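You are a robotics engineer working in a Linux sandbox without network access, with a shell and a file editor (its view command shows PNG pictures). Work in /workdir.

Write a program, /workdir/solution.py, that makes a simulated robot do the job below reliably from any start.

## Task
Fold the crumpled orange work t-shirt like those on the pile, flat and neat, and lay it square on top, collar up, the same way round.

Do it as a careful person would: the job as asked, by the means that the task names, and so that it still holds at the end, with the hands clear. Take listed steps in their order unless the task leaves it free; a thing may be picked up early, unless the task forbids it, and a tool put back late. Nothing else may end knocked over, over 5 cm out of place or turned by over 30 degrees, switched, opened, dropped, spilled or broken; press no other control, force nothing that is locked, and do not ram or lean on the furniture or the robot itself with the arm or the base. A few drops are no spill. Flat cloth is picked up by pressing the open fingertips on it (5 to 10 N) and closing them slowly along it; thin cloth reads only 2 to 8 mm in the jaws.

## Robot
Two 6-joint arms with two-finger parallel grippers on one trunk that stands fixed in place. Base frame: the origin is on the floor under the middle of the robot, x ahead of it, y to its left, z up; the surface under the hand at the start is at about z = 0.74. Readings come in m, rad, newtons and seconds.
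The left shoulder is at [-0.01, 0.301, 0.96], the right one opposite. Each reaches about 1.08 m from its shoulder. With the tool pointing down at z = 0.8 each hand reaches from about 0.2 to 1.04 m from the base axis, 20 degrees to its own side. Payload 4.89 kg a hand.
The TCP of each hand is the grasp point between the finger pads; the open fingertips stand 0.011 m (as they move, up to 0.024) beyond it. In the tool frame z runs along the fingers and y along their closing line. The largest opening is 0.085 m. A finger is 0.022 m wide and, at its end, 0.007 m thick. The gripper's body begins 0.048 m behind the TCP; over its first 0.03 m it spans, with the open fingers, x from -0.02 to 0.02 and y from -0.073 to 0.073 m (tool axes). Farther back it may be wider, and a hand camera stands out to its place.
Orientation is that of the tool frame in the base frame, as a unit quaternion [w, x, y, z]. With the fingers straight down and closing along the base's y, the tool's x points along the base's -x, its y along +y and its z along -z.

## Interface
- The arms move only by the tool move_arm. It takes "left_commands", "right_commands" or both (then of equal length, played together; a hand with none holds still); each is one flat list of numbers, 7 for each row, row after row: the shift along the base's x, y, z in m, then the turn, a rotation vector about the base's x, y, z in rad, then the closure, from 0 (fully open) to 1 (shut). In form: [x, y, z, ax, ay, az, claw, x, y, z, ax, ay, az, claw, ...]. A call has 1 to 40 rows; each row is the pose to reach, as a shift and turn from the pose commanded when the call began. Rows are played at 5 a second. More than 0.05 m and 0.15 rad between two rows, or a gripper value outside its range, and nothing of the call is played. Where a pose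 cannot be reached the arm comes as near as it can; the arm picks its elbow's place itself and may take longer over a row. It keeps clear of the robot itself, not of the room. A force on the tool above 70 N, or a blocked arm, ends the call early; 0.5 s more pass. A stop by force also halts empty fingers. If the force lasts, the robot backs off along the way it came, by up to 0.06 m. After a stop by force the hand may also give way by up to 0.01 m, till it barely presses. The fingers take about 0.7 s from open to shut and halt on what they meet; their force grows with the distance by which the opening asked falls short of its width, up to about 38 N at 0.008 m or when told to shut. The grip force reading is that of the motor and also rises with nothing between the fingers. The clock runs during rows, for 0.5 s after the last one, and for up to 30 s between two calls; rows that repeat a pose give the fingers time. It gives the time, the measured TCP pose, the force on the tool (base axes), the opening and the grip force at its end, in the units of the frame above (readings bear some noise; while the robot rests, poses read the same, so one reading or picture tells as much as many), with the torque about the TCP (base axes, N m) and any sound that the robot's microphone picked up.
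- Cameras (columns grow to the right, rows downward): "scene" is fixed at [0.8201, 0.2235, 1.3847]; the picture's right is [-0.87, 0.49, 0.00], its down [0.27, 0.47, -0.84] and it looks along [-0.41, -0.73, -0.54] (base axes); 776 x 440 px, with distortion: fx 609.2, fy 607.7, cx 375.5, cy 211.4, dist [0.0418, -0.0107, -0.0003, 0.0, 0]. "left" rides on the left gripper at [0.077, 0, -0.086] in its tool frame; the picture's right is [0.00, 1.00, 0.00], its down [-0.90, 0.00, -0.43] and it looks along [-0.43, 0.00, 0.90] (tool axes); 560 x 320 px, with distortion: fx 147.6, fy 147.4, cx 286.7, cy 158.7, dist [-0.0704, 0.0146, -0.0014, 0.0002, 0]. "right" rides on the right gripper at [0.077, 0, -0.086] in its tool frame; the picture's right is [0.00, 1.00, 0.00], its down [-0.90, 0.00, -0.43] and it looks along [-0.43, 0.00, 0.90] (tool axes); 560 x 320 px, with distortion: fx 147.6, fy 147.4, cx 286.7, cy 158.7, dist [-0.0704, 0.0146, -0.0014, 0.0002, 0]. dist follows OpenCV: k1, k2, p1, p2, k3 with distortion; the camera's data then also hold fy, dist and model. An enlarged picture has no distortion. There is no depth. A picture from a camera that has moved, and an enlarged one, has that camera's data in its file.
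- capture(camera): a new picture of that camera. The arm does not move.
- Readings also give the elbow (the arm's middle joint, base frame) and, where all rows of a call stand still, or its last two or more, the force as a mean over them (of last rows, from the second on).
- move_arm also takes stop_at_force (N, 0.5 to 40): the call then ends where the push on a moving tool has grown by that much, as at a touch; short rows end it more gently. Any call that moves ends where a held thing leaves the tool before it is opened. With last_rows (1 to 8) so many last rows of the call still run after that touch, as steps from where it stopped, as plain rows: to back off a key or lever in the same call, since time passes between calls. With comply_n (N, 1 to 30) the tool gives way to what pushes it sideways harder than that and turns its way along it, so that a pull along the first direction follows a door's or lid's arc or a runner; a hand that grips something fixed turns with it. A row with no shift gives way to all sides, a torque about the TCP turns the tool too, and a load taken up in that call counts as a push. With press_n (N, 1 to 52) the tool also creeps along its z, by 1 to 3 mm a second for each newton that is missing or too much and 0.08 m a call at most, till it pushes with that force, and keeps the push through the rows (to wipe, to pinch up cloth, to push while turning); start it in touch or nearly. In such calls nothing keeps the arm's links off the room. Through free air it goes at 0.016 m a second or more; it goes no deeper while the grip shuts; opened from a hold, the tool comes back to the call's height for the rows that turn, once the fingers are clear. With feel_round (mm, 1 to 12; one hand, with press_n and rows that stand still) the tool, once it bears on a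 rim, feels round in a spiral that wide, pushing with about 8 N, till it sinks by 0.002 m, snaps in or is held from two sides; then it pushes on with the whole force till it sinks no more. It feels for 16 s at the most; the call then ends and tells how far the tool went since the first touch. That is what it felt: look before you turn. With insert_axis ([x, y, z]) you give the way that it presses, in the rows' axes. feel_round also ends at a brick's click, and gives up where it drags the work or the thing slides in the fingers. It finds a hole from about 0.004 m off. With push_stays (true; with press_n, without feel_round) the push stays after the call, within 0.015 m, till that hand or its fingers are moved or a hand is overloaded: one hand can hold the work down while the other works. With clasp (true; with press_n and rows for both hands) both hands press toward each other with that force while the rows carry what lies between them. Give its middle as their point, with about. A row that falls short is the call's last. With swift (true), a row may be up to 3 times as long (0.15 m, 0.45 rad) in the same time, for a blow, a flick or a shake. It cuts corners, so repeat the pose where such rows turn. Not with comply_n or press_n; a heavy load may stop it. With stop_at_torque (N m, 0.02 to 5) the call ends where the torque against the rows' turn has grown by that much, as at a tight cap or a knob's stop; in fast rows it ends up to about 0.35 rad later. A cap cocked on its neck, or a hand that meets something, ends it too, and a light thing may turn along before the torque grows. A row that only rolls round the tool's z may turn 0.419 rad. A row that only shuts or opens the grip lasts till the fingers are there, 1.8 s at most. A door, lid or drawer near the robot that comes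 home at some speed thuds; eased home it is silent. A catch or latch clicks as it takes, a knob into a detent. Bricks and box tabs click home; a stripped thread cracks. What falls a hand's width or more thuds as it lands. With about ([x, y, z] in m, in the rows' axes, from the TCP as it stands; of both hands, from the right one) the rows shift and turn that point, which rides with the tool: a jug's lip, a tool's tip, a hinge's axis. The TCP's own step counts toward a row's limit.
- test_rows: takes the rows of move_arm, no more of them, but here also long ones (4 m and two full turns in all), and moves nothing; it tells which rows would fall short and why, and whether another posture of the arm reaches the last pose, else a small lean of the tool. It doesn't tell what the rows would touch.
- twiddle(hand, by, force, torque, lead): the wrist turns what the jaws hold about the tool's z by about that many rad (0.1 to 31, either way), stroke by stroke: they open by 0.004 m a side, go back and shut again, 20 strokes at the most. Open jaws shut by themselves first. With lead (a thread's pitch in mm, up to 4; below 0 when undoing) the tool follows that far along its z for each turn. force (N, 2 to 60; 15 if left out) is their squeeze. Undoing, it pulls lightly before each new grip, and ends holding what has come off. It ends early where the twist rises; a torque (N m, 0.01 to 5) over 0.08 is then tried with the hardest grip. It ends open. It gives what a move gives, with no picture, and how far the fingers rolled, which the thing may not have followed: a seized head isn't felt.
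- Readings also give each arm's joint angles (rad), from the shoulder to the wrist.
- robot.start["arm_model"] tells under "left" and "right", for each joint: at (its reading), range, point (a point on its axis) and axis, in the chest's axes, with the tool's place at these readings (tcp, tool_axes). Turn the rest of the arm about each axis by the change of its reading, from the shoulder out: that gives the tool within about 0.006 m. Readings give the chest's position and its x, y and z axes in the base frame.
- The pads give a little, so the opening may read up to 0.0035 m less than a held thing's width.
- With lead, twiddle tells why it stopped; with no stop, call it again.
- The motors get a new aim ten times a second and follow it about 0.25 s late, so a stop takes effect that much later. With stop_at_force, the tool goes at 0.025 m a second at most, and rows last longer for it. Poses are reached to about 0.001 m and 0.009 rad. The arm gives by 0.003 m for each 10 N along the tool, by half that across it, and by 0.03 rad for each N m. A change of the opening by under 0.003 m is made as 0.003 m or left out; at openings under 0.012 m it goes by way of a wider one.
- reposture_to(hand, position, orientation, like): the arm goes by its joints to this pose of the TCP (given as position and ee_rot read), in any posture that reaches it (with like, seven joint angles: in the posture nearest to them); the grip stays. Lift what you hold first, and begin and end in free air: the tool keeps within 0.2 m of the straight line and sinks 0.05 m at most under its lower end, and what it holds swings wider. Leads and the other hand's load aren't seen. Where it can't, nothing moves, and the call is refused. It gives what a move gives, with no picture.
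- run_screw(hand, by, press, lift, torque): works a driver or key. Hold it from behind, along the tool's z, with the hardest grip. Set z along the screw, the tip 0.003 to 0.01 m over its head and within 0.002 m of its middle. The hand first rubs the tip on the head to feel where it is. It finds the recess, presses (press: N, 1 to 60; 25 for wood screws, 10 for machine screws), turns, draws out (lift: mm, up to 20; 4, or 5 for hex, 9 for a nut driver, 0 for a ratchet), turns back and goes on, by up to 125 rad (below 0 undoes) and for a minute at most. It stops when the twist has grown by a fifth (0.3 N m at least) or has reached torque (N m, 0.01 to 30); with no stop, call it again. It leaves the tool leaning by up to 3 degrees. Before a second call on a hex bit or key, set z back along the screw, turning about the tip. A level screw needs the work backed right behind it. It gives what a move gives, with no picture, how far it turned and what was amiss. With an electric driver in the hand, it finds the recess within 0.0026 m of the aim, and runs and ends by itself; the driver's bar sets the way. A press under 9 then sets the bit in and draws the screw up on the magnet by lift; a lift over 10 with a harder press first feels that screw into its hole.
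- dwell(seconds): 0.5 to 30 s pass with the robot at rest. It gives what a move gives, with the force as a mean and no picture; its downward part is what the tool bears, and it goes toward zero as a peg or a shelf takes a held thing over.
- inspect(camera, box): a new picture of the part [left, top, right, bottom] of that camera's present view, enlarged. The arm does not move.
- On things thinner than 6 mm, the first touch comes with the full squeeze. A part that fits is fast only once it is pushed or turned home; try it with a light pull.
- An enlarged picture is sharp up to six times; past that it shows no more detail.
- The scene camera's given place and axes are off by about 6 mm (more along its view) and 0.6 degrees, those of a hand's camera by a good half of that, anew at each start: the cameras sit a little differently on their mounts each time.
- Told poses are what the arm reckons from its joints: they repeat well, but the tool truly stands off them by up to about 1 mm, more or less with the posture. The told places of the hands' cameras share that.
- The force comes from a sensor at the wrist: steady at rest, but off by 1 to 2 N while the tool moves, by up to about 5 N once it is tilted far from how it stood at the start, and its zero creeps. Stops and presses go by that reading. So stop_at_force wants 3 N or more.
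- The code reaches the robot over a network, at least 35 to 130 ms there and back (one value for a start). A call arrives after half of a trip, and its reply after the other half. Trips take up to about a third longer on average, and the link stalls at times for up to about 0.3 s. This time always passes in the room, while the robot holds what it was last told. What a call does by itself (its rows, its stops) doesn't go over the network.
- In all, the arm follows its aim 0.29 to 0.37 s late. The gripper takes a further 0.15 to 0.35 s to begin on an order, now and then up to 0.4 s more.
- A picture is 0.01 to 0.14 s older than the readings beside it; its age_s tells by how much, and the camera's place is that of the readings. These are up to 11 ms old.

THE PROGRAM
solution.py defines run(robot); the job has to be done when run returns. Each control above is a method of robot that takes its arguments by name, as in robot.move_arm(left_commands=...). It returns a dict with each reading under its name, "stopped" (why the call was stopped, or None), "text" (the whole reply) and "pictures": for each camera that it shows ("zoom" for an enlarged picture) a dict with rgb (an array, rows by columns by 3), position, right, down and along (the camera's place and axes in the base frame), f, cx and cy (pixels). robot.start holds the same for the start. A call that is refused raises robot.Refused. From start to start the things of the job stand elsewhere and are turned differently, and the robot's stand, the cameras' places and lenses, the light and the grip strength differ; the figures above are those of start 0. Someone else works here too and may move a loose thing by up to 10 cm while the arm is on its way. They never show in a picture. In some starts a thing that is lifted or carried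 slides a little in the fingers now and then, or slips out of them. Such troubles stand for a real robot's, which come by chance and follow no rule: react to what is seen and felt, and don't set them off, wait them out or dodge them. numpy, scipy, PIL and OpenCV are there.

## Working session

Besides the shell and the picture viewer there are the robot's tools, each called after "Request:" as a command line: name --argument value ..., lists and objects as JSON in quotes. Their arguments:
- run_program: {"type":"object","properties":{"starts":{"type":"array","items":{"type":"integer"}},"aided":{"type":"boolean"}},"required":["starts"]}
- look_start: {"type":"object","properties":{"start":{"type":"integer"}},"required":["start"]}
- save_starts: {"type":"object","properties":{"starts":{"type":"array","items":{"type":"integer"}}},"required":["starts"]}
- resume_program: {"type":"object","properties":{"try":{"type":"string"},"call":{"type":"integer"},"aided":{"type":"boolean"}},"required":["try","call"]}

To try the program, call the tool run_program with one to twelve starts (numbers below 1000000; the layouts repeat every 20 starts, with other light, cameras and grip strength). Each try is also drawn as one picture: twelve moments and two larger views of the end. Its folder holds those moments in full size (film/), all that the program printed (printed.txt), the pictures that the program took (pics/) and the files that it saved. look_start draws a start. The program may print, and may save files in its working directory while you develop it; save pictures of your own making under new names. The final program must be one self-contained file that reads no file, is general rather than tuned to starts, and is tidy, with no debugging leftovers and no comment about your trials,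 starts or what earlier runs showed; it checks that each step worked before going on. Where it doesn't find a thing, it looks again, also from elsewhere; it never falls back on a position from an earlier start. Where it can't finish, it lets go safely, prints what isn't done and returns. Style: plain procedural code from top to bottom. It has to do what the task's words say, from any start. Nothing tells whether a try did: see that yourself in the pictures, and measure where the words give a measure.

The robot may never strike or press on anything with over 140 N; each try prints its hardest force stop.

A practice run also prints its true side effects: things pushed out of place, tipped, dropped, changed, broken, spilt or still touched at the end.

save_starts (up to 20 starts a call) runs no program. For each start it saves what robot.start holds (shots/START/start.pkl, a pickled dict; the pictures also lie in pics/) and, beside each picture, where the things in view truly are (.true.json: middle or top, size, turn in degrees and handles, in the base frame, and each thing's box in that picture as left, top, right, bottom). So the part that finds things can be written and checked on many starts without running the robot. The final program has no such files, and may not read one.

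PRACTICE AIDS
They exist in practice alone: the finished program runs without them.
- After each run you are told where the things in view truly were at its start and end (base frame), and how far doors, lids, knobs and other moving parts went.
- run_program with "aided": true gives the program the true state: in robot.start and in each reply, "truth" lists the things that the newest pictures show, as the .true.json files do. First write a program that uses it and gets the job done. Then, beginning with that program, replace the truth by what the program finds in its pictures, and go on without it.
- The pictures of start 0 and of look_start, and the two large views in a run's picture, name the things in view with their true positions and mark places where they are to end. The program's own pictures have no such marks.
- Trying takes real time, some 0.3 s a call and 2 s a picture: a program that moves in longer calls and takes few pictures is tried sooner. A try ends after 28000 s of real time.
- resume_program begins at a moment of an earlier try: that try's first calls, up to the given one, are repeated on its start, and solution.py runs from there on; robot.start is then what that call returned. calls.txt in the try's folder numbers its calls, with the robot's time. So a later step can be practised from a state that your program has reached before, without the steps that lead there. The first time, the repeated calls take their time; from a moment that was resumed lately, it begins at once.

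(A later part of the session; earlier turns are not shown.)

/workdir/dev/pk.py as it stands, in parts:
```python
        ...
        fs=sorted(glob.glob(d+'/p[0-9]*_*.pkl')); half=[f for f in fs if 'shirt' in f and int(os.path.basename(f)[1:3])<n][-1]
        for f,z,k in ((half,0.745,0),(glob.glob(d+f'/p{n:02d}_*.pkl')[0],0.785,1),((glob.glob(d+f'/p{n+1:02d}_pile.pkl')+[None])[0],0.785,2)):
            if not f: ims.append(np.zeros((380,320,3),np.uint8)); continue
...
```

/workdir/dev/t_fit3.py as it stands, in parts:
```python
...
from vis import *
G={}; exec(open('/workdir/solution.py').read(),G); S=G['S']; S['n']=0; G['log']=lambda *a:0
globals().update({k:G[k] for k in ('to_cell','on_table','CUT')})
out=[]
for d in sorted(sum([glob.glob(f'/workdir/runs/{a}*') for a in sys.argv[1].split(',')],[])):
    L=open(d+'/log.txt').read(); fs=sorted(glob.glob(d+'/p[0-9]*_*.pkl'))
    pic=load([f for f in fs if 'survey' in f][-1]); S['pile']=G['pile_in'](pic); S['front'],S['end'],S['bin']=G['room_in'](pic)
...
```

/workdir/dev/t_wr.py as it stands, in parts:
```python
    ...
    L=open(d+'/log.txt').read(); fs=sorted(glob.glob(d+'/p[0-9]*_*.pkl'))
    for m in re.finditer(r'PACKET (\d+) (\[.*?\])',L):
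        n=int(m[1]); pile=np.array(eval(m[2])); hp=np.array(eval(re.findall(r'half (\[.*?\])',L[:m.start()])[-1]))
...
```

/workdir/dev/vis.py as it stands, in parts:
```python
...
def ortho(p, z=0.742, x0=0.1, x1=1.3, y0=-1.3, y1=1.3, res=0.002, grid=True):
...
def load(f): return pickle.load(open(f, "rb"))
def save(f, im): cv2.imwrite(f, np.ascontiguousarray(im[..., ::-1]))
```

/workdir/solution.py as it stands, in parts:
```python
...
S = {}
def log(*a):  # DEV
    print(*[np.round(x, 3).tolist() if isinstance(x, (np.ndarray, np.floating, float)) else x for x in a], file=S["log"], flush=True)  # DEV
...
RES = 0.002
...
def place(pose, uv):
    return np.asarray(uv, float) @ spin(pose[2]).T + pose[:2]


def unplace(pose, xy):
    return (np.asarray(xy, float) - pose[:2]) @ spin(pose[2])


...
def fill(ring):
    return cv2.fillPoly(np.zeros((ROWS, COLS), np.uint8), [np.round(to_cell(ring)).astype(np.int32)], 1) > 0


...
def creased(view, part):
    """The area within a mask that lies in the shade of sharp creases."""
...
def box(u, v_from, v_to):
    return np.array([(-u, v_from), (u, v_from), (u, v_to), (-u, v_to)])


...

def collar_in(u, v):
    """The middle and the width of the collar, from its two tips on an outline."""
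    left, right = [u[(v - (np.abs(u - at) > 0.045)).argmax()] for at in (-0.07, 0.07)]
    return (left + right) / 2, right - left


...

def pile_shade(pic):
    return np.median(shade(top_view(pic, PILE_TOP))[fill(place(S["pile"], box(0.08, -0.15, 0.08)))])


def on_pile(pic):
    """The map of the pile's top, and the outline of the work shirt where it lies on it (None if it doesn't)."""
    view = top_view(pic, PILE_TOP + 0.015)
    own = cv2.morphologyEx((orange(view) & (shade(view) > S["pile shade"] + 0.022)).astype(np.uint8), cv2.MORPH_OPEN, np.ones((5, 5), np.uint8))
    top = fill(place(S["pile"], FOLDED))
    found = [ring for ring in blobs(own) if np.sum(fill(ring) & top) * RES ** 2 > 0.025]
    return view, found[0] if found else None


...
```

```bash
cd /workdir/dev; cp see.py see_v5.py; cp move.py move_v5.py; cp job.py job_v5.py; python3 lg.py 022_start; python3 pk.py 022 80,81,83,85,86,88,90,92,94,95,99
```

```text
== 022_start80
 #2 t7 th327 s0.53 A0.045 pr0 [] e0007 p(4.4,10.4) p(3.7,2.2) L0.72
 #5 t96 th327 s0.92 A0.178 pr1 [1] e0808 p(3.7,3.0) SPREAD !left hand 
 #6 t135 th1 s1.82 A0.305 pr1 [-1, 1] e9999 l0.635,0.625 w0.428 ? p(3.0,3.7)
   taut 0.428 0.047 from 0.367
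     T[[-0.133,0.285],[0.16,0.299],[0.269,0.189],[-0.179,0.192],[-0.017,0.308]]
   H[0.372,0.205,-1.539]creases6.36length0.342rough0.001sides0.24-0.155drop0.026collar1.0[-0.005,0.139]print[-0.004,0.158]
 #8 t173 th274 s0.84 A0.131 pr1 [] e0108 p(4.1) p(2.2,1.9) p(3.0,1.9) L0.736
 #11 t271 th33 s0.68 A0.182 pr1 [1] e0891 p(2.2,4.1) SPREADs
 #12 t310 th6 s1.79 A0.293 pr0 [-1, 1] e9999 l0.615,0.610 w0.403 p(4.8,3.3) FLIP !left hand 
 #13 t347 th359 s1.94 A0.294 pr1 [-1, 1] e9999 l0.628,0.627 w0.396 ? p(3.7,3.0)
   taut 0.396 0.033 from 0.367
     T[[-0.145,0.289],[0.13,0.286],[0.262,0.192],[-0.152,0.203],[0.01,0.341]]
   H[0.378,0.158,-1.527]creases36.0length0.356rough0.001sides0.174-0.216drop0.028collar0.886[0.001,0.099]print[-0.058,0.169]
 #15 t392 th238 s0.83 A0.133 pr1 [] e1007 NOTREACHED
 #16 t405 th238 s0.81 A0.133 pr1 [] e1006 NOTREACHED
 #17 t418 th239 s0.83 A0.133 pr1 [] e1006 p(4.8) p(4.4,4.4) p(5.2,4.1) L0.748
 #20 t522 th230 s1.89 A0.238 pr0 [-1] e9009 p(4.1,3.3) SPREAD
 #21 t557 th181 s1.97 A0.299 pr0 [1, -1] e9999 l0.634,0.623 w0.405 p(5.9,5.2) FLIPs
 #22 t594 th175 s2.00 A0.314 pr1 [1, -1] e9999 l0.623,0.638 w0.438 p(1.9,5.9)
   taut 0.438 0.037 from 0.367
     T[[-0.128,0.253],[0.185,0.271],[0.276,0.21],[-0.167,0.195],[-0.002,0.336]]
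   H[0.373,0.189,-1.538]creases0.0length0.359rough0.001sides0.238-0.175drop0.031collar1.0[-0.001,0.152]print[-0.013,0.159]
     T[[-0.132,0.26],[0.182,0.268],[0.261,0.204],[-0.171,0.203],[-0.003,0.339]]
   H[0.373,0.191,-1.544]creases0.0length0.361rough0.001sides0.24-0.171drop0.034collar1.0[-0.001,0.154]print[-0.01,0.159] p(3.7,5.9) p(5.9,6.7) !left hand 
   PACKET 27 [0.623, -0.228, -1.537] creases 0.0 level [0.001, 0.006, 0.002, -0.005] min [-0.004, 0.004, -0.0, -0.004] far [0.005, 0.009, 0.01, -0.013] collar -0.009 0.15 print 31.96 [-0.005, -0.02]
     T[[-0.023,0.092],[0.051,0.099],[-0.032,0.021],[0.056,0.024],[-0.004,0.158]]0.811
   home [0.625, -0.928, -1.563] 0.006 0.022 0.007
   AMISS []
   [END] real 5179 call 274 clk 752.8 stop None 
== 022_start81
 #2 t8 th319 s0.53 A0.045 pr0 [] e0006 p(8.7,4.4) p(3.6,2.9) L0.708
 #5 t95 th89 s0.79 A0.22 pr0 [1] e9990 ? ? p(3.2,5.5) SPREAD !right hand !right hand !right hand !right hand !right hand
 #6 t141 th194 s0.99 A0.25 pr0 [1] e7998 l0.511,0.556 w0.423 p(2.1,2.5) FLIPs
 #7 t173 th176 s1.69 A0.298 pr1 [1, -1] e9999 l0.590,0.587 w0.453 p(2.5,3.2) FLIPs
 #8 t206 th180 s2.06 A0.317 pr0 [1, -1] e9999 l0.605,0.630 w0.452 p(2.5,2.5) FLIPs
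 #9 t241 th176 s1.92 A0.312 pr1 [1, -1] e9999 l0.613,0.618 w0.448 p(2.5,3.6) !right hand
   taut 0.448 0.027 from 0.44
     T[[-0.206,0.22],[0.195,0.269],[0.194,0.266],[-0.176,0.261],[-0.019,0.355]]
   H[0.405,0.208,-1.528]creases1.76length0.366rough0.001sides0.233-0.253drop0.039collar1.0[-0.005,0.138]print[0.028,0.18]
     T[[-0.203,0.232],[0.2,0.263],[0.199,0.26],[-0.171,0.271],[-0.01,0.359]]
   H[0.405,0.209,-1.527]creases2.16length0.367rough0.001sides0.234-0.253drop0.039collar1.0[-0.002,0.138]print[0.028,0.18]
     T[[-0.687,0.069],[-0.285,0.107],[-0.286,0.104],[-0.656,0.109],[-0.497,0.199]]0.781
   home [0.579, -0.279, -1.565] 0.012 -0.014 0.001
   AMISS ['it is not on the pile']
 #17 t312 th271 s1.13 A0.161 pr1 [] e1109 p(2.1) p(2.1,2.1) p(4.7,1.5) L0.754
 #20 t414 th323 s0.95 A0.191 pr0 [1] e0807 p(2.9,3.2) SPREAD
 #21 t451 th357 s1.09 A0.149 pr0 [] e0909 p(4.0) p(4.0,4.0) p(3.6,4.7) L0.803
 #24 t556 th311 s1.72 A0.222 pr0 [1] e0909 p(4.7,4.0) SPREAD
 #25 t598 th360 s1.87 A0.296 pr0 [-1, 1] e9999 l0.629,0.605 w0.415 p(3.2,2.1) FLIPs
 #26 t636 th4 s2.11 A0.322 pr1 [-1, 1] e9999 l0.611,0.638 w0.449 p(3.2,3.2)
   taut 0.449 0.028 from 0.44
     T[[-0.227,0.292],[0.213,0.261],[0.253,0.247],[-0.257,0.224],[0.011,0.338]]
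   H[0.394,0.206,-1.574]creases0.0length0.375rough0.001sides0.24-0.248drop0.034collar1.0[0.002,0.15]print[-0.005,0.171]
     T[[-0.235,0.306],[0.205,0.276],[0.245,0.262],[-0.265,0.238],[0.003,0.352]]
   H[0.394,0.205,-1.573]creases0.0length0.374rough0.0sides0.239-0.249drop0.034collar1.0[0.002,0.15]print[-0.005,0.171] p(4.7,3.2) p(5.5,8.0)
   PACKET 30 [0.577, -0.268, -1.543] creases 0.0 level [-0.002, 0.012, -0.001, -0.014] min [-0.007, 0.01, -0.003, -0.013] far [0.0, 0.015, 0.001, -0.011] collar -0.0 0.133 print 25.28 [0.01, -0.002]
     T[[-0.028,0.092],[0.077,0.102],[-0.038,0.029],[0.043,0.045],[0.003,0.147]]0.822
   home [0.579, -0.279, -1.565] 0.018 0.009 0.013
   AMISS []
   [END] real 5186 call 282 clk 763.9 stop None 
== 022_start83
 #2 t9 th305 s0.58 A0.046 pr0 [] e0007 p(3.6,7.1) p(3.6,6.0) L0.681
 #5 t102 th316 s0.76 A0.191 pr1 [] e0908 p(3.2) p(3.2,4.3) L0.74
 #7 t167 th310 s1.79 A0.231 pr0 [1] e0909 p(3.2,4.1) SPREAD
 #8 t201 th358 s2.07 A0.323 pr0 [-1, 1] e9999 l0.646,0.652 w0.433 p(2.8,2.8) FLIPs
 #9 t234 th4 s2.19 A0.337 pr1 [-1, 1] e9999 l0.651,0.645 w0.450 p(2.8,4.1)
   taut 0.45 0.032 from 0.44
     T[[-0.22,0.287],[0.219,0.286],[0.33,0.228],[-0.236,0.239],[0.004,0.351]]
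   H[0.401,0.135,-1.569]creases0.0length0.369rough0.001sides0.243-0.247drop0.034collar1.0[-0.003,0.154]print[-0.004,0.166]
     T[[-0.226,0.294],[0.213,0.293],[0.324,0.234],[-0.242,0.246],[-0.001,0.358]]
   H[0.401,0.135,-1.569]creases0.0length0.369rough0.001sides0.243-0.247drop0.034collar1.0[-0.003,0.156]print[-0.003,0.167] p(3.6,7.6) p(6.4,6.4) !left hand 
   PACKET 14 [0.467, -0.338, -1.521] creases 1.04 level [0.006, 0.006, 0.0, 0.007] min [0.002, 0.005, -0.002, 0.003] far [0.008, 0.012, 0.003, -0.005] collar 0.005 0.152 print 31.32 [-0.0, -0.013]
     T[[-0.045,0.109],[0.043,0.119],[-0.026,0.036],[0.04,0.049],[0.01,0.17]]0.81
   home [0.47, -0.574, -1.562] 0.018 0.02 0.01
   AMISS []
   [END] real 3141 call 140 clk 382.4 stop None 
== 022_start85
 #2 t8 th238 s0.51 A0.043 pr0 [] e0006 p(12.7,3.6) p(2.8,3.2) L0.774
 #5 t97 th230 s1.79 A0.216 pr0 [-1] e9009 p(3.6,3.2) SPREAD
 #6 t133 th181 s1.89 A0.285 pr0 [1, -1] e9999 l0.604,0.623 w0.399 p(2.4,4.1) FLIPs
 #7 t169 th176 s2.11 A0.31 pr1 [1, -1] e9999 l0.624,0.613 w0.433 STOP:stopped in row 4 (right hand): the held  p(3.2,0.0)
 #8 t195 th175 s2.11 A0.306 pr1 [1, -1] e9999 l0.608,0.604 w0.441 p(2.8,2.4) FLIPs
 #9 t229 th176 s1.76 A0.303 pr0 [1, -1] e9999 l0.615,0.600 w0.438 p(2.4,3.2) FLIPs
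 #10 t266 th177 s1.99 A0.308 pr1 [1, -1] e9999 l0.616,0.616 w0.429 p(5.2,2.8)
   taut 0.429 0.033 from 0.44
     T[[-0.208,0.296],[0.215,0.29],[0.208,0.235],[-0.198,0.246],[-0.02,0.351]]
   H[0.409,0.148,-1.539]creases2.92length0.359rough0.001sides0.232-0.24drop0.04collar1.0[-0.004,0.142]print[0.016,0.162]
     T[[-0.196,0.301],[0.226,0.282],[0.217,0.227],[-0.188,0.251],[-0.007,0.35]]
   H[0.409,0.148,-1.538]creases2.64length0.359rough0.001sides0.232-0.239drop0.04collar1.0[-0.002,0.144]print[0.017,0.163] p(3.6,3.6) p(6.4,6.4)
   PACKET 15 [0.474, -0.331, -1.527] creases 2.68 level [0.012, 0.007, -0.007, 0.008] min [0.008, -0.0, -0.011, 0.009] far [0.012, 0.008, -0.003, -0.002] collar 0.003 0.142 print 27.44 [0.018, -0.01]
     T[[-0.051,0.117],[0.064,0.114],[-0.038,0.036],[-0.001,0.025],[-0.0,0.172]]0.814
   home [0.478, -0.374, -1.565] 0.022 0.013 0.003
   AMISS []
   [END] real 3307 call 149 clk 414.6 stop None 
== 022_start86
 #2 t9 th306 s0.52 A0.046 pr0 [] e0007 p(7.6,2.9) p(3.2,2.9) L0.651
 #5 t94 th163 s1.08 A0.192 pr0 [-1] e9084 p(2.9,3.2) SPREADs
 #6 t131 th174 s2.13 A0.321 pr1 [1, -1] e9999 l0.632,0.625 w0.438 p(2.9,2.2)
   taut 0.438 0.034 from 0.44
     T[[-0.218,0.263],[0.154,0.271],[0.242,0.215],[-0.258,0.222],[-0.009,0.349]]
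   H[0.405,0.139,-1.536]creases0.0length0.372rough0.001sides0.236-0.246drop0.032collar1.0[-0.001,0.158]print[-0.004,0.165]
     T[[-0.213,0.273],[0.16,0.268],[0.246,0.209],[-0.254,0.234],[-0.001,0.352]]
   H[0.405,0.138,-1.534]creases0.0length0.372rough0.001sides0.235-0.245drop0.032collar1.0[-0.0,0.156]print[-0.006,0.166] p(5.0,4.7) p(6.8,7.9) !left hand 
   PACKET 11 [0.468, -0.338, -1.508] creases 0.0 level [0.002, 0.004, -0.002, -0.003] min [-0.003, 0.002, -0.006, -0.002] far [0.002, 0.008, 0.002, -0.011] collar -0.003 0.146 print 31.12 [0.002, -0.015]
     T[[-0.039,0.113],[0.076,0.113],[-0.04,0.028],[0.037,0.041],[0.002,0.165]]0.81
   home [0.474, -0.477, -1.557] 0.014 0.02 0.009
   AMISS [] p(7.2) ? ?
   [END] real 2856 call 129 clk 341.9 stop None 
== 022_start87
 #2 t9 th307 s0.55 A0.045 pr0 [] e0007 p(8.2,3.1) p(3.5,3.1) L0.695
 #5 t100 th202 s0.95 A0.147 pr0 [] e1007 p(3.5) p(3.1,3.5) L0.683
 #7 t166 th92 s0.95 A0.23 pr0 [1, -1] e9990 ? p(3.9,2.0) FLIP
 #8 t210 th338 s0.98 A0.243 pr0 [] e4245 p(3.9) p(3.9,3.1) p(6.2,3.1) L0.739
 #11 t318 th230 s1.71 A0.209 pr1 [-1] e9009 p(3.5,3.1) SPREAD
 #12 t360 th181 s1.90 A0.29 pr1 [1, -1] e9999 l0.603,0.608 w0.416 p(3.5,3.5) FLIPs
 #13 t393 th171 s2.05 A0.309 pr0 [1, -1] e9999 l0.616,0.638 w0.415 p(3.1,2.7) FLIPs
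 #14 t426 th172 s2.01 A0.31 pr1 [1, -1] e9999 l0.630,0.617 w0.432 p(3.9,1.6)
   taut 0.432 0.043 from 0.44
     T[[-0.203,0.307],[0.174,0.294],[0.216,0.27],[-0.198,0.234],[-0.033,0.348]]
   H[0.411,0.199,-1.531]creases13.76length0.353rough0.001sides0.247-0.219drop0.019collar0.8[-0.006,0.098]print[0.043,0.148]
 #16 t464 th272 s0.92 A0.159 pr1 [] e1109 p(2.3) p(2.3,4.3) p(3.9,3.5) L0.678
 #19 t573 th341 s0.91 A0.134 pr0 [] e0307 p(3.1) p(3.1,6.2) L0.74
 #21 t641 th312 s1.83 A0.231 pr1 [1] e0909 p(2.3,3.5) SPREAD
   [pinched] real 5189 call 226 clk 656.3 stop N
== 022_start88
 #2 t8 th210 s0.47 A0.048 pr0 [] e0007 p(11.2,3.5) p(2.4,3.3) L0.782
 #5 t97 th228 s1.87 A0.23 pr0 [-1] e9009 p(3.5,2.4) SPREAD
 #6 t133 th181 s1.87 A0.304 pr0 [1, -1] e9999 l0.629,0.637 w0.433 p(4.4,3.3) FLIPs
 #7 t172 th177 s1.88 A0.315 pr1 [1, -1] e9999 l0.639,0.640 w0.447 p(4.0,2.9)
   taut 0.447 0.04 from 0.44
     T[[-0.228,0.307],[0.196,0.269],[0.255,0.251],[-0.277,0.242],[-0.003,0.354]]
   H[0.427,0.291,-1.551]creases0.0length0.367rough0.001sides0.244-0.243drop0.033collar1.0[-0.002,0.156]print[0.001,0.162]
     T[[-0.222,0.301],[0.201,0.254],[0.259,0.235],[-0.273,0.237],[0.004,0.343]]
   H[0.427,0.29,-1.547]creases0.0length0.367rough0.001sides0.243-0.244drop0.032collar1.0[-0.002,0.156]print[0.001,0.163] p(7.3,7.3) p(7.3,7.3)
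   PACKET 12 [0.663, -0.19, -1.509] creases 0.16 level [0.005, 0.013, 0.011, -0.009] min [0.002, 0.011, 0.008, -0.009] far [0.006, 0.019, 0.016, -0.019] collar 0.01 0.148 print 31.4 [0.014, -0.03]
     T[[-0.064,0.12],[0.046,0.104],[-0.049,0.029],[0.028,0.03],[0.015,0.157]]0.808
   home [0.669, -0.38, -1.557] 0.014 0.035 0.023
   AMISS [] p(7.3) p(2.0,6.8) p(2.0,3.5) L0.441
   [END] real 3733 call 156 clk 422.6 stop None 
== 022_start90
 #2 t8 th321 s0.54 A0.046 pr0 [] e0007 p(5.6,8.8) p(3.2,6.4) L0.689
 #5 t103 th19 s0.72 A0.187 pr1 [1] e0663 p(3.2,2.8) SPREADs
 #6 t136 th5 s1.82 A0.306 pr1 [-1, 1] e9999 l0.602,0.628 w0.452 p(2.8,2.4) FLIP
 #7 t172 th356 s1.78 A0.305 pr0 [-1, 1] e9999 l0.640,0.626 w0.423 p(2.8,2.4) FLIPs
 #8 t206 th2 s1.88 A0.317 pr1 [-1, 1] e9999 l0.631,0.638 w0.455 p(3.2,2.0)
   taut 0.455 0.037 from 0.375
     T[[-0.204,0.234],[0.183,0.237],[0.24,0.25],[-0.256,0.235],[0.0,0.342]]
   H[0.505,0.348,-1.569]creases0.0length0.366rough0.001sides0.242-0.246drop0.032collar1.0[-0.001,0.152]print[-0.003,0.164]
     T[[-0.204,0.241],[0.183,0.243],[0.24,0.256],[-0.256,0.242],[-0.0,0.348]]
   H[0.505,0.348,-1.568]creases0.04length0.366rough0.001sides0.243-0.245drop0.032collar1.0[-0.002,0.154]print[-0.003,0.164] p(6.4,4.0) p(8.8,4.8)
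   PACKET 13 [0.763, -0.075, -1.527] creases 0.0 level [0.003, 0.004, 0.014, -0.012] min [-0.002, 0.001, 0.008, -0.012] far [0.004, 0.008, 0.02, -0.022] collar -0.003 0.15 print 28.68 [-0.002, -0.023]
     T[[-0.016,0.08],[0.083,0.106],[-0.034,0.028],[0.048,0.016],[0.001,0.158]]0.812
   home [0.769, -0.477, -1.559] 0.009 0.015 0.022
   AMISS []
   [END] real 3048 call 128 clk 369.1 stop None 
== 022_start92
 #2 t8 th326 s0.53 A0.045 pr0 [] e0007 p(3.3,9.7) p(3.3,6.8) L0.687
 #5 t103 th172 s0.72 A0.179 pr0 [] e4054 p(3.5) p(4.0,3.3) L0.735
 #7 t175 th320 s1.40 A0.191 pr0 [1] e0809 p(3.3,3.3) SPREAD
 #8 t213 th356 s1.13 A0.173 pr1 [] e0909 p(3.3) p(3.3,3.3) p(5.5,3.3) L0.776
 #11 t318 th310 s1.72 A0.216 pr0 [1] e0909 p(3.3,4.0) SPREAD
 #12 t369 th359 s1.78 A0.284 pr0 [-1, 1] e9999 l0.616,0.583 w0.418 p(3.3,2.4) FLIPs
 #13 t401 th5 s2.14 A0.322 pr1 [-1, 1] e9999 l0.631,0.635 w0.447 p(2.9,3.5)
   taut 0.447 0.023 from 0.367
     T[[-0.228,0.284],[0.22,0.268],[0.241,0.237],[-0.248,0.208],[0.017,0.345]]
   H[0.326,0.143,-1.573]creases0.0length0.358rough0.001sides0.233-0.251drop0.03collar1.0[0.002,0.144]print[-0.013,0.158]
     T[[-0.241,0.276],[0.207,0.261],[0.228,0.23],[-0.261,0.2],[0.004,0.338]]
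   H[0.326,0.145,-1.58]creases0.0length0.358rough0.001sides0.235-0.249drop0.032collar1.0[0.001,0.144]print[-0.012,0.158] p(3.5,3.3) p(7.9,3.5)
   PACKET 18 [0.565, -0.276, -1.529] creases 0.0 level [-0.002, 0.005, 0.007, -0.008] min [-0.005, -0.003, 0.004, -0.01] far [0.002, 0.01, 0.012, -0.018] collar 0.004 0.144 print 27.52 [-0.004, -0.018]
     T[[-0.025,0.098],[0.083,0.107],[-0.029,0.027],[0.047,0.035],[0.008,0.16]]0.812
   home [0.571, -0.679, -1.56] -0.002 0.022 0.018
   AMISS []
   [END] real 4253 call 187 clk 563.5 stop None 
== 022_start94
 #2 t8 th325 s0.52 A0.045 pr0 [] e0006 p(10.5,4.0) p(1.9,3.1) L0.76
 #5 t96 th229 s1.59 A0.21 pr0 [-1] e9019 p(2.8,2.8) SPREAD
 #6 t131 th184 s1.90 A0.294 pr0 [1, -1] e9999 l0.615,0.622 w0.405 p(2.5,3.1) FLIPs
 #7 t164 th175 s1.94 A0.311 pr1 [1, -1] e9999 l0.620,0.630 w0.436 p(2.5,3.1)
   taut 0.436 0.033 from 0.44
     T[[-0.21,0.267],[0.231,0.277],[0.246,0.244],[-0.249,0.239],[-0.011,0.351]]
   H[0.408,0.246,-1.545]creases0.0length0.365rough0.001sides0.232-0.247drop0.032collar1.0[-0.004,0.152]print[-0.002,0.162]
     T[[-0.206,0.273],[0.235,0.271],[0.25,0.238],[-0.245,0.246],[-0.005,0.352]]
   H[0.407,0.248,-1.55]creases0.0length0.364rough0.001sides0.233-0.246drop0.033collar1.0[-0.003,0.15]print[-0.0,0.162] p(3.1,4.0) p(8.1,5.3)
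   PACKET 12 [0.617, -0.226, -1.495] creases 0.32 level [0.005, 0.007, -0.003, -0.0] min [0.001, 0.005, -0.006, -0.002] far [0.006, 0.01, 0.002, -0.011] collar -0.003 0.146 print 31.28 [0.007, -0.017]
     T[[-0.034,0.115],[0.059,0.115],[-0.043,0.033],[0.036,0.029],[0.003,0.166]]0.81
   home [0.626, -0.426, -1.55] 0.015 0.029 0.014
   AMISS [] p(6.5) ? ?
   [END] real 3338 call 142 clk 367.1 stop None 
== 022_start95
 #2 t8 th330 s0.53 A0.045 pr0 [] e0006 p(3.6,9.6) p(3.6,4.8) L0.718
 #5 t94 th23 s0.64 A0.174 pr1 [] e0373 p(3.6) p(3.6,3.6) L0.739
 #7 t169 th318 s1.52 A0.199 pr1 [1] e0909 p(4.0,4.8) SPREAD
 #8 t207 th357 s1.22 A0.181 pr1 [1] e0909 p(4.8,4.0) SPREAD
 #9 t244 th356 s1.20 A0.181 pr1 [1] e0909 p(4.8,3.6) SPREAD
 #10 t282 th356 s1.27 A0.187 pr1 [1] e0909 p(4.8,3.6) SPREAD
 #11 t320 th357 s1.75 A0.282 pr1 [-1, 1] e9999 l0.635,0.619 w0.389 p(4.0,4.8)
   taut 0.389 0.051 from 0.44
     T[[-0.197,0.272],[0.22,0.243],[0.181,0.219],[-0.238,0.257],[0.047,0.345]]
   H[0.416,0.202,-1.601]creases19.48length0.366rough0.002sides0.197-0.256drop0.032collar1.0[0.001,0.152]print[-0.0,0.161]
 #13 t363 th262 s1.22 A0.157 pr1 [] e3009 p(2.8) p(2.4,3.6) p(4.0,3.6) L0.752
 #16 t462 th314 s1.70 A0.207 pr1 [1] e0909 p(2.4,3.6) SPREAD
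 #17 t495 th359 s1.79 A0.289 pr1 [-1, 1] e9999 l0.631,0.620 w0.400 p(3.6,6.0)
   taut 0.4 0.043 from 0.44
     T[[-0.194,0.272],[0.21,0.291],[0.191,0.242],[-0.249,0.232],[0.028,0.339]]
   H[0.411,0.214,-1.573]creases7.6length0.365rough0.001sides0.21-0.252drop0.03collar1.0[0.003,0.154]print[-0.003,0.158]
     T[[-0.22,0.276],[0.184,0.296],[0.165,0.247],[-0.275,0.236],[0.002,0.344]]
   H[0.412,0.213,-1.569]creases7.52length0.365rough0.001sides0.211-0.255drop0.03collar1.0[0.0,0.154]print[-0.003,0.158] p(3.6,7.2) p(4.4,7.2) p(6.8,7.6) !left hand 
   PACKET 22 [0.662, -0.189, -1.515] creases 6.16 level [0.005, 0.015, 0.006, -0.015] min [-0.003, 0.006, 0.003, -0.015] far [0.008, 0.015, 0.014, -0.024] collar -0.008 0.13 print 26.68 [0.01, -0.028]
     T[[-0.012,0.078],[0.058,0.12],[0.132,0.063],[0.029,0.023],[0.007,0.155]]0.816
   home [0.668, -0.477, -1.559] 0.007 0.033 0.025
   AMISS ['its size is off'] p(7.2)
   [hung] real 5179 call 241 clk 680.9 stop None
== 022_start99
 #2 t8 th227 s0.47 A0.047 pr0 [] e0006 p(6.0,11.7) p(5.7,7.5) L0.7
 #5 t102 th328 s0.90 A0.19 pr1 [] e0119 p(3.1) p(7.5,2.9) L0.733
 #7 t170 th230 s1.74 A0.238 pr1 [-1] e9009 p(3.9,2.9) SPREAD
 #8 t216 th184 s1.81 A0.293 pr1 [1, -1] e9999 l0.632,0.625 w0.411 p(3.1,2.9)
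   taut 0.411 0.039 from 0.371
     T[[-0.255,0.303],[0.204,0.289],[0.256,0.19],[-0.261,0.228],[-0.021,0.333]]
   H[0.459,0.314,-1.569]creases0.96length0.359rough0.001sides0.248-0.232drop0.03collar1.0[-0.002,0.154]print[0.005,0.156]
     T[[-0.234,0.305],[0.225,0.291],[0.277,0.192],[-0.24,0.23],[-0.0,0.335]]
   H[0.459,0.317,-1.575]creases0.84length0.359rough0.001sides0.25-0.23drop0.03collar1.0[0.001,0.152]print[0.007,0.156] p(4.7,4.7) p(6.8,7.3)
   PACKET 13 [0.714, -0.142, -1.521] creases 0.0 level [0.002, 0.015, 0.009, -0.016] min [0.001, 0.012, -0.001, -0.018] far [0.004, 0.017, 0.013, -0.024] collar 0.007 0.144 print 29.12 [0.021, -0.028]
     T[[-0.039,0.093],[0.067,0.117],[-0.042,0.023],[0.02,0.016],[0.012,0.153]]0.81
   home [0.72, -0.733, -1.558] 0.007 0.039 0.014
   AMISS []
   [END] real 3363 call 129 clk 379.3 stop None 
```

View /workdir/pics/o1.png

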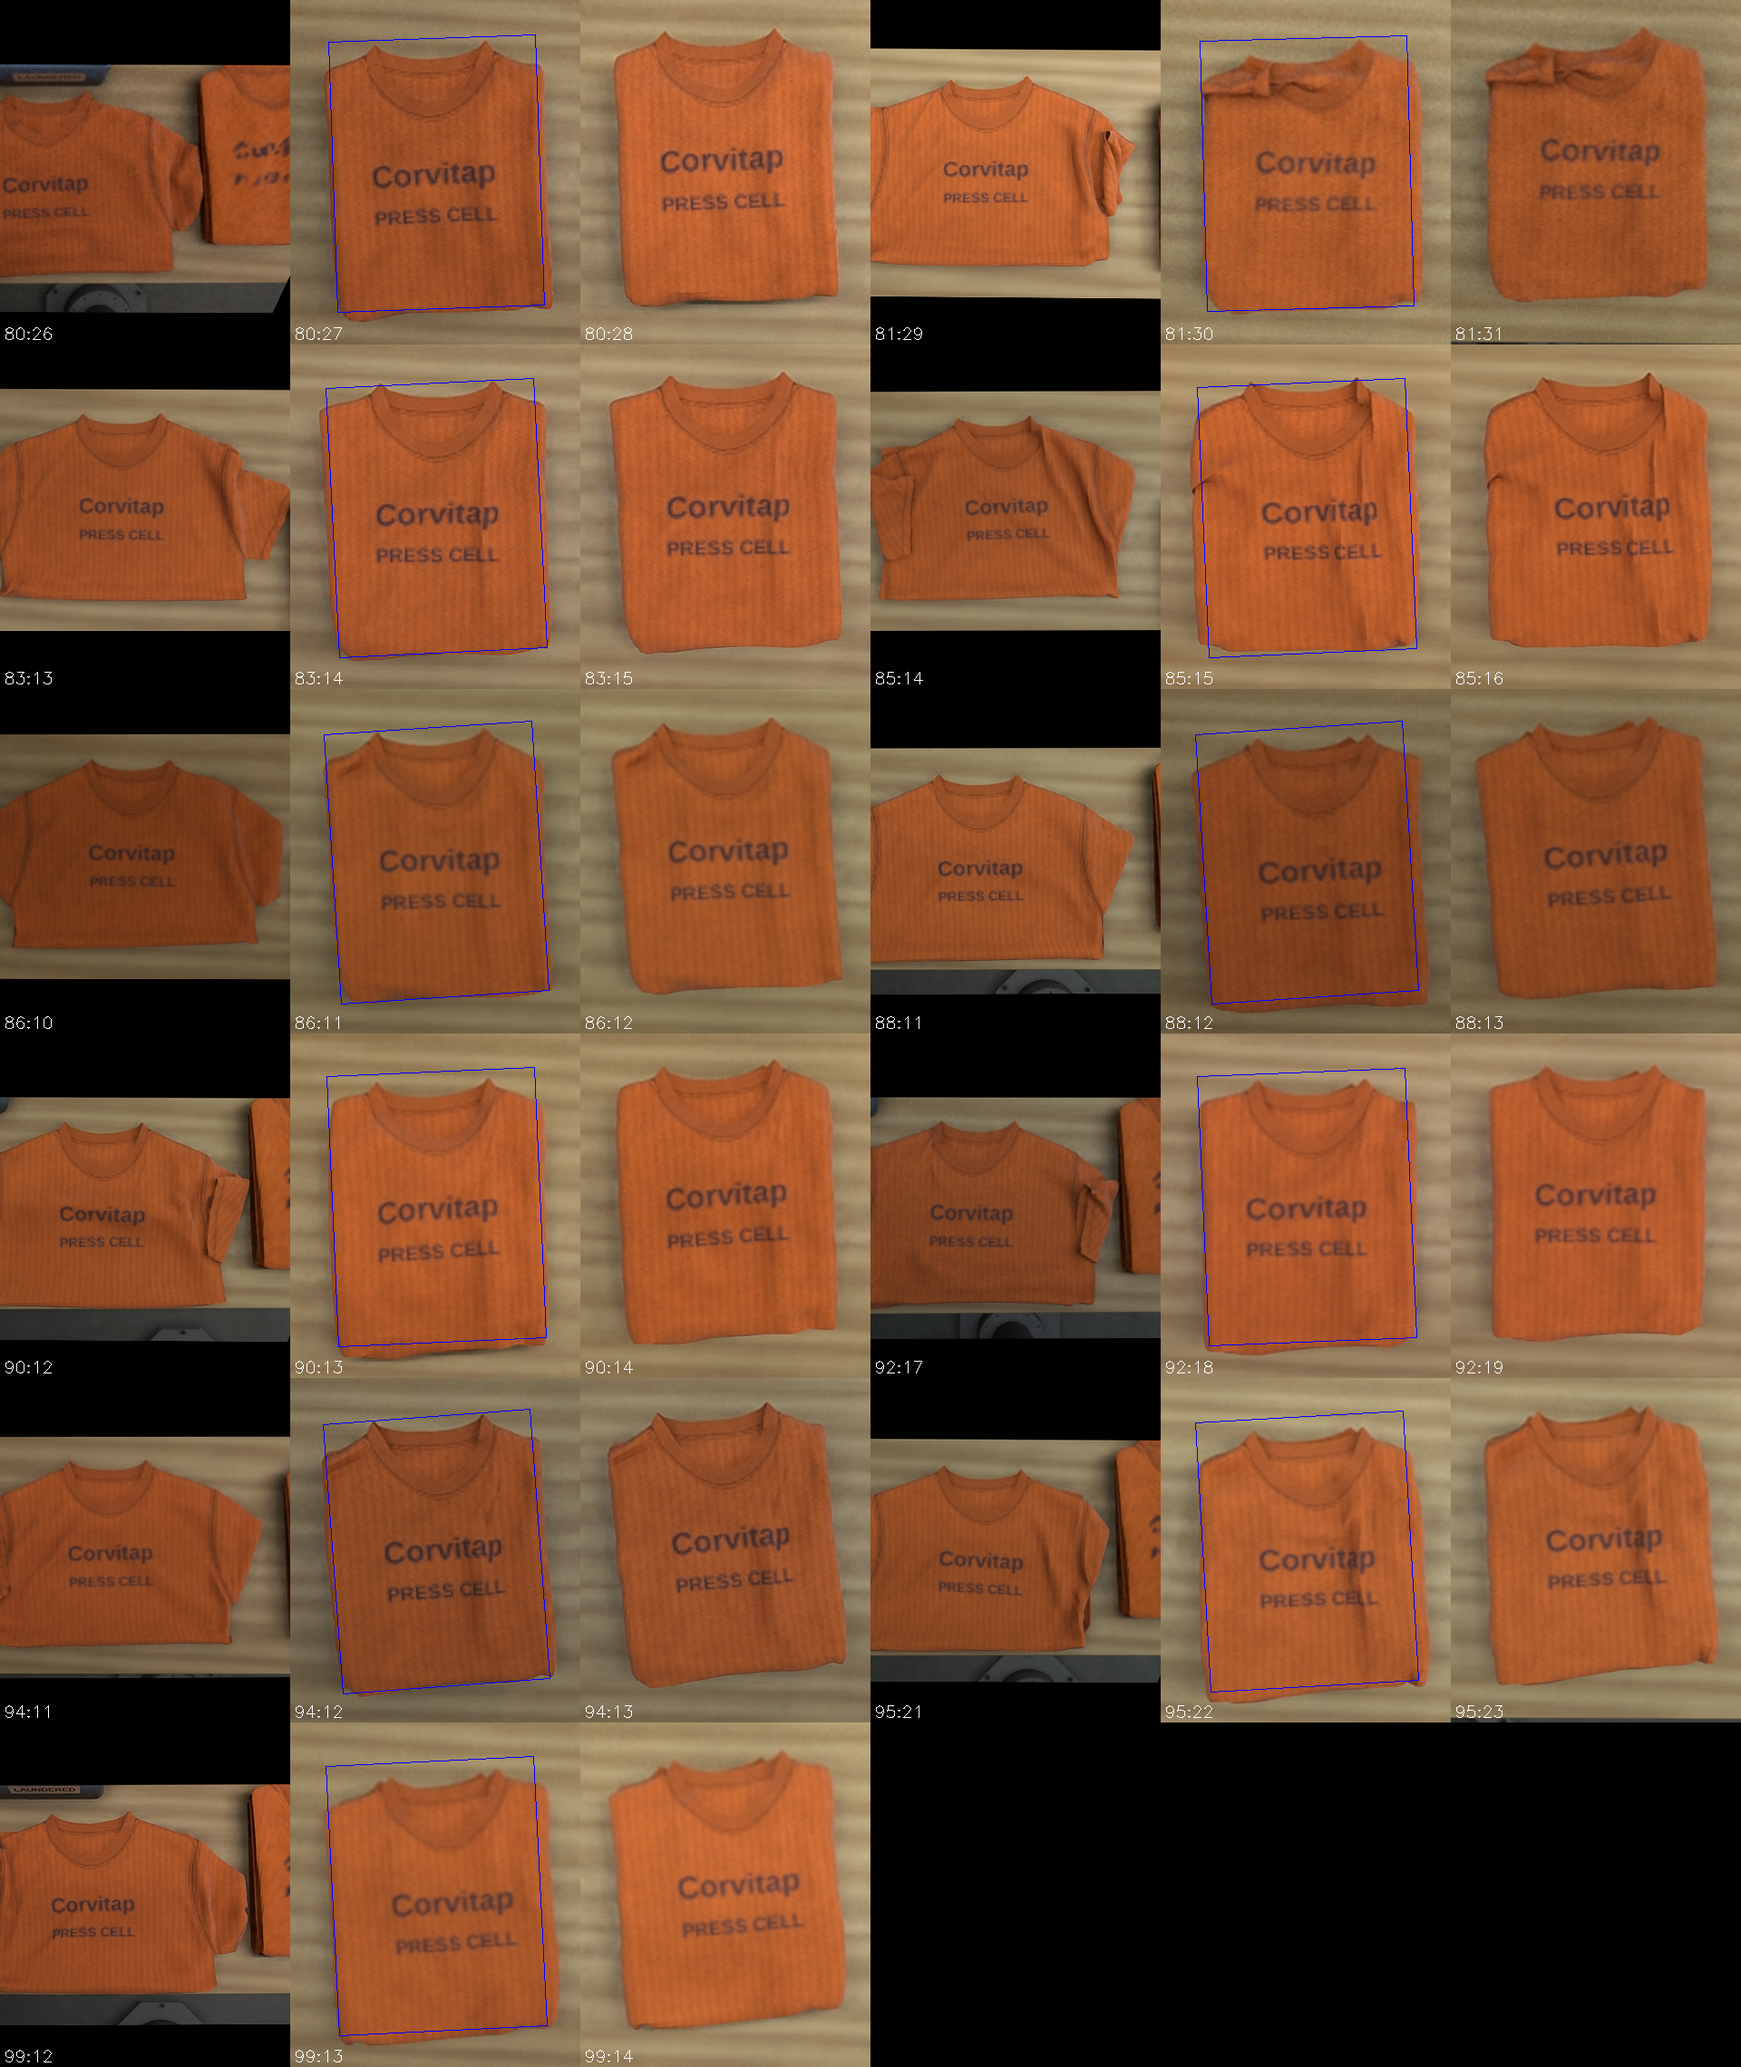

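```bash
cd /workdir/dev; cat > t_top.py <<'EOF'
import glob,re,os,pickle,sys
from vis import *
G={}; exec(open('/workdir/solution.py').read(),G); S=G['S']; S['n']=0
G['log']=lambda *a: None
globals().update({k:G[k] for k in ('place','unplace','fill','box','shade','on_pile','RES','creased','GRID','collar_in')})
ims=[]
for d in sorted(sum([glob.glob(f'/workdir/runs/{a}*') for a in sys.argv[1].split(',')],[])):
    L=open(d+'/log.txt').read(); fs=sorted(glob.glob(d+'/p[0-9]*_*.pkl'))
    for m in re.finditer(r'PACKET (\d+) (\[.*?\])',L):
        n=int(m[1]); S['pile']=np.array(eval(m[2]))
        num=lambda f:int(os.path.basename(f)[1:3])
        S['pile shade']=G['pile_shade'](load([f for f in fs if 'pile' in f and num(f)<n][-1]))
        pk=load(glob.glob(d+f'/p{n:02d}_*.pkl')[0])
        view,ring=on_pile(pk)
        if ring is None: continue
        inner=cv2.erode(fill(ring).astype(np.uint8),np.ones((9,9),np.uint8))>0
        u,v=unplace(S['pile'],ring).T
        mid,w=collar_in(u,v)
        tips=[(v-(np.abs(u-at)>0.045)).max() for at in (-0.07,0.07)]
        top=inner&fill(place(S['pile'],box(0.15,0.07,0.2)))
        red=view[...,0]; pl=top.astype(np.float32)
        fine,broad=[cv2.GaussianBlur(red*pl,(0,0),s)/(cv2.GaussianBlur(pl,(0,0),s)+1e-6) for s in (1.5,8)]
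        r=(fine/np.maximum(broad,1))[top]
        body=fill(place(S['pile'],box(0.115,-0.16,0.07)))
        print(d[-11:],n,'body %.1f'%(creased(view,body)*1e4),'all %.1f'%(creased(view,inner&fill(place(S['pile'],box(0.15,-0.2,0.07))))*1e4),'top',[round(float((r<t).sum()*RES**2*1e4),1) for t in (0.92,0.9,0.87,0.84)],'tips',np.round(tips,3),'w %.3f'%w)
        P=S['pile']; res=0.00125
        im=ortho(pk,z=0.794,x0=P[0]-res*170,x1=P[0]+res*171,y0=P[1]-res*135,y1=P[1]+res*136,res=res,grid=False)[:340,:270].copy()
        cv2.putText(im,d[-2:]+f':{n}',(4,334),0,0.6,(255,255,255)); ims.append(im)
ims+=[np.zeros_like(ims[0])]*(-len(ims)%7)
save('/workdir/pics/o1.png',np.vstack([np.hstack(ims[i:i+7]) for i in range(0,len(ims),7)]))
EOF
python3 t_top.py 020,021,022
```

```text
020_start40 19 body 0.8 all 2.1 top [10.5, 5.8, 2.7, 1.0] tips [0.186 0.181] w 0.140
020_start41 13 body 0.0 all 0.0 top [7.7, 3.3, 0.5, 0.0] tips [0.18  0.176] w 0.148
020_start43 16 body 0.5 all 0.4 top [4.4, 1.3, 0.0, 0.0] tips [0.179 0.18 ] w 0.146
020_start45 18 body 4.2 all 10.2 top [13.4, 8.3, 4.4, 2.2] tips [0.187 0.179] w 0.126
020_start47 14 body 0.8 all 0.8 top [3.2, 0.1, 0.0, 0.0] tips [0.186 0.185] w 0.146
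020_start50 13 body 0.4 all 3.3 top [1.1, 0.0, 0.0, 0.0] tips [0.176 0.172] w 0.178
020_start51 13 body 1.2 all 1.2 top [3.8, 1.6, 0.8, 0.1] tips [0.178 0.165] w 0.147
020_start52 16 body 1.5 all 4.8 top [7.2, 3.2, 1.2, 0.2] tips [0.177 0.179] w 0.146
020_start54 18 body 1.9 all 1.9 top [7.0, 2.9, 0.7, 0.0] tips [0.179 0.178] w 0.142
021_start61 13 body 0.0 all 0.0 top [6.4, 2.8, 1.3, 0.1] tips [0.18  0.174] w 0.140
021_start62 14 body 0.2 all 0.2 top [3.5, 1.8, 1.0, 0.6] tips [0.178 0.172] w 0.146
021_start63 24 body 3.2 all 3.5 top [4.1, 1.4, 0.0, 0.0] tips [0.176 0.174] w 0.148
021_start64 13 body 0.0 all 1.4 top [5.2, 3.4, 1.3, 0.1] tips [0.181 0.175] w 0.146
021_start66 21 body 2.8 all 2.4 top [9.5, 6.9, 4.7, 3.3] tips [0.182 0.182] w 0.124
021_start68 14 body 3.2 all 3.2 top [7.1, 4.5, 2.6, 1.3] tips [0.18  0.177] w 0.140
021_start70 13 body 1.9 all 2.3 top [0.6, 0.0, 0.0, 0.0] tips [0.171 0.166] w 0.144
021_start72 22 body 3.3 all 6.0 top [8.1, 3.2, 0.9, 0.1] tips [0.165 0.157] w 0.084
021_start73 21 body 0.1 all 0.2 top [5.0, 2.7, 1.1, 0.0] tips [0.171 0.17 ] w 0.146
021_start76 19 body 0.0 all 0.0 top [5.2, 2.0, 0.6, 0.0] tips [0.169 0.172] w 0.150
022_start80 27 body 0.0 all 0.0 top [2.5, 0.5, 0.0, 0.0] tips [0.172 0.173] w 0.150
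022_start81 30 body 0.0 all 0.0 top [18.7, 13.6, 7.6, 3.3] tips [0.153 0.175] w 0.133
022_start83 14 body 1.0 all 1.0 top [1.4, 0.0, 0.0, 0.0] tips [0.181 0.177] w 0.152
022_start85 15 body 2.5 all 4.2 top [7.8, 5.8, 3.7, 1.9] tips [0.183 0.181] w 0.142
022_start86 11 body 0.0 all 0.0 top [2.1, 0.7, 0.0, 0.0] tips [0.175 0.172] w 0.146
022_start88 12 body 0.1 all 0.2 top [1.2, 0.4, 0.0, 0.0] tips [0.167 0.164] w 0.148
022_start90 13 body 0.0 all 0.0 top [3.0, 0.7, 0.0, 0.0] tips [0.165 0.162] w 0.150
022_start92 18 body 0.0 all 0.0 top [2.3, 0.2, 0.0, 0.0] tips [0.168 0.164] w 0.144
022_start94 12 body 0.3 all 0.3 top [6.3, 3.0, 1.3, 0.3] tips [0.175 0.174] w 0.146
022_start95 22 body 6.1 all 6.6 top [4.3, 1.8, 0.4, 0.0] tips [0.162 0.161] w 0.130
022_start99 13 body 0.0 all 0.0 top [1.0, 0.1, 0.0, 0.0] tips [0.157 0.162] w 0.144
```

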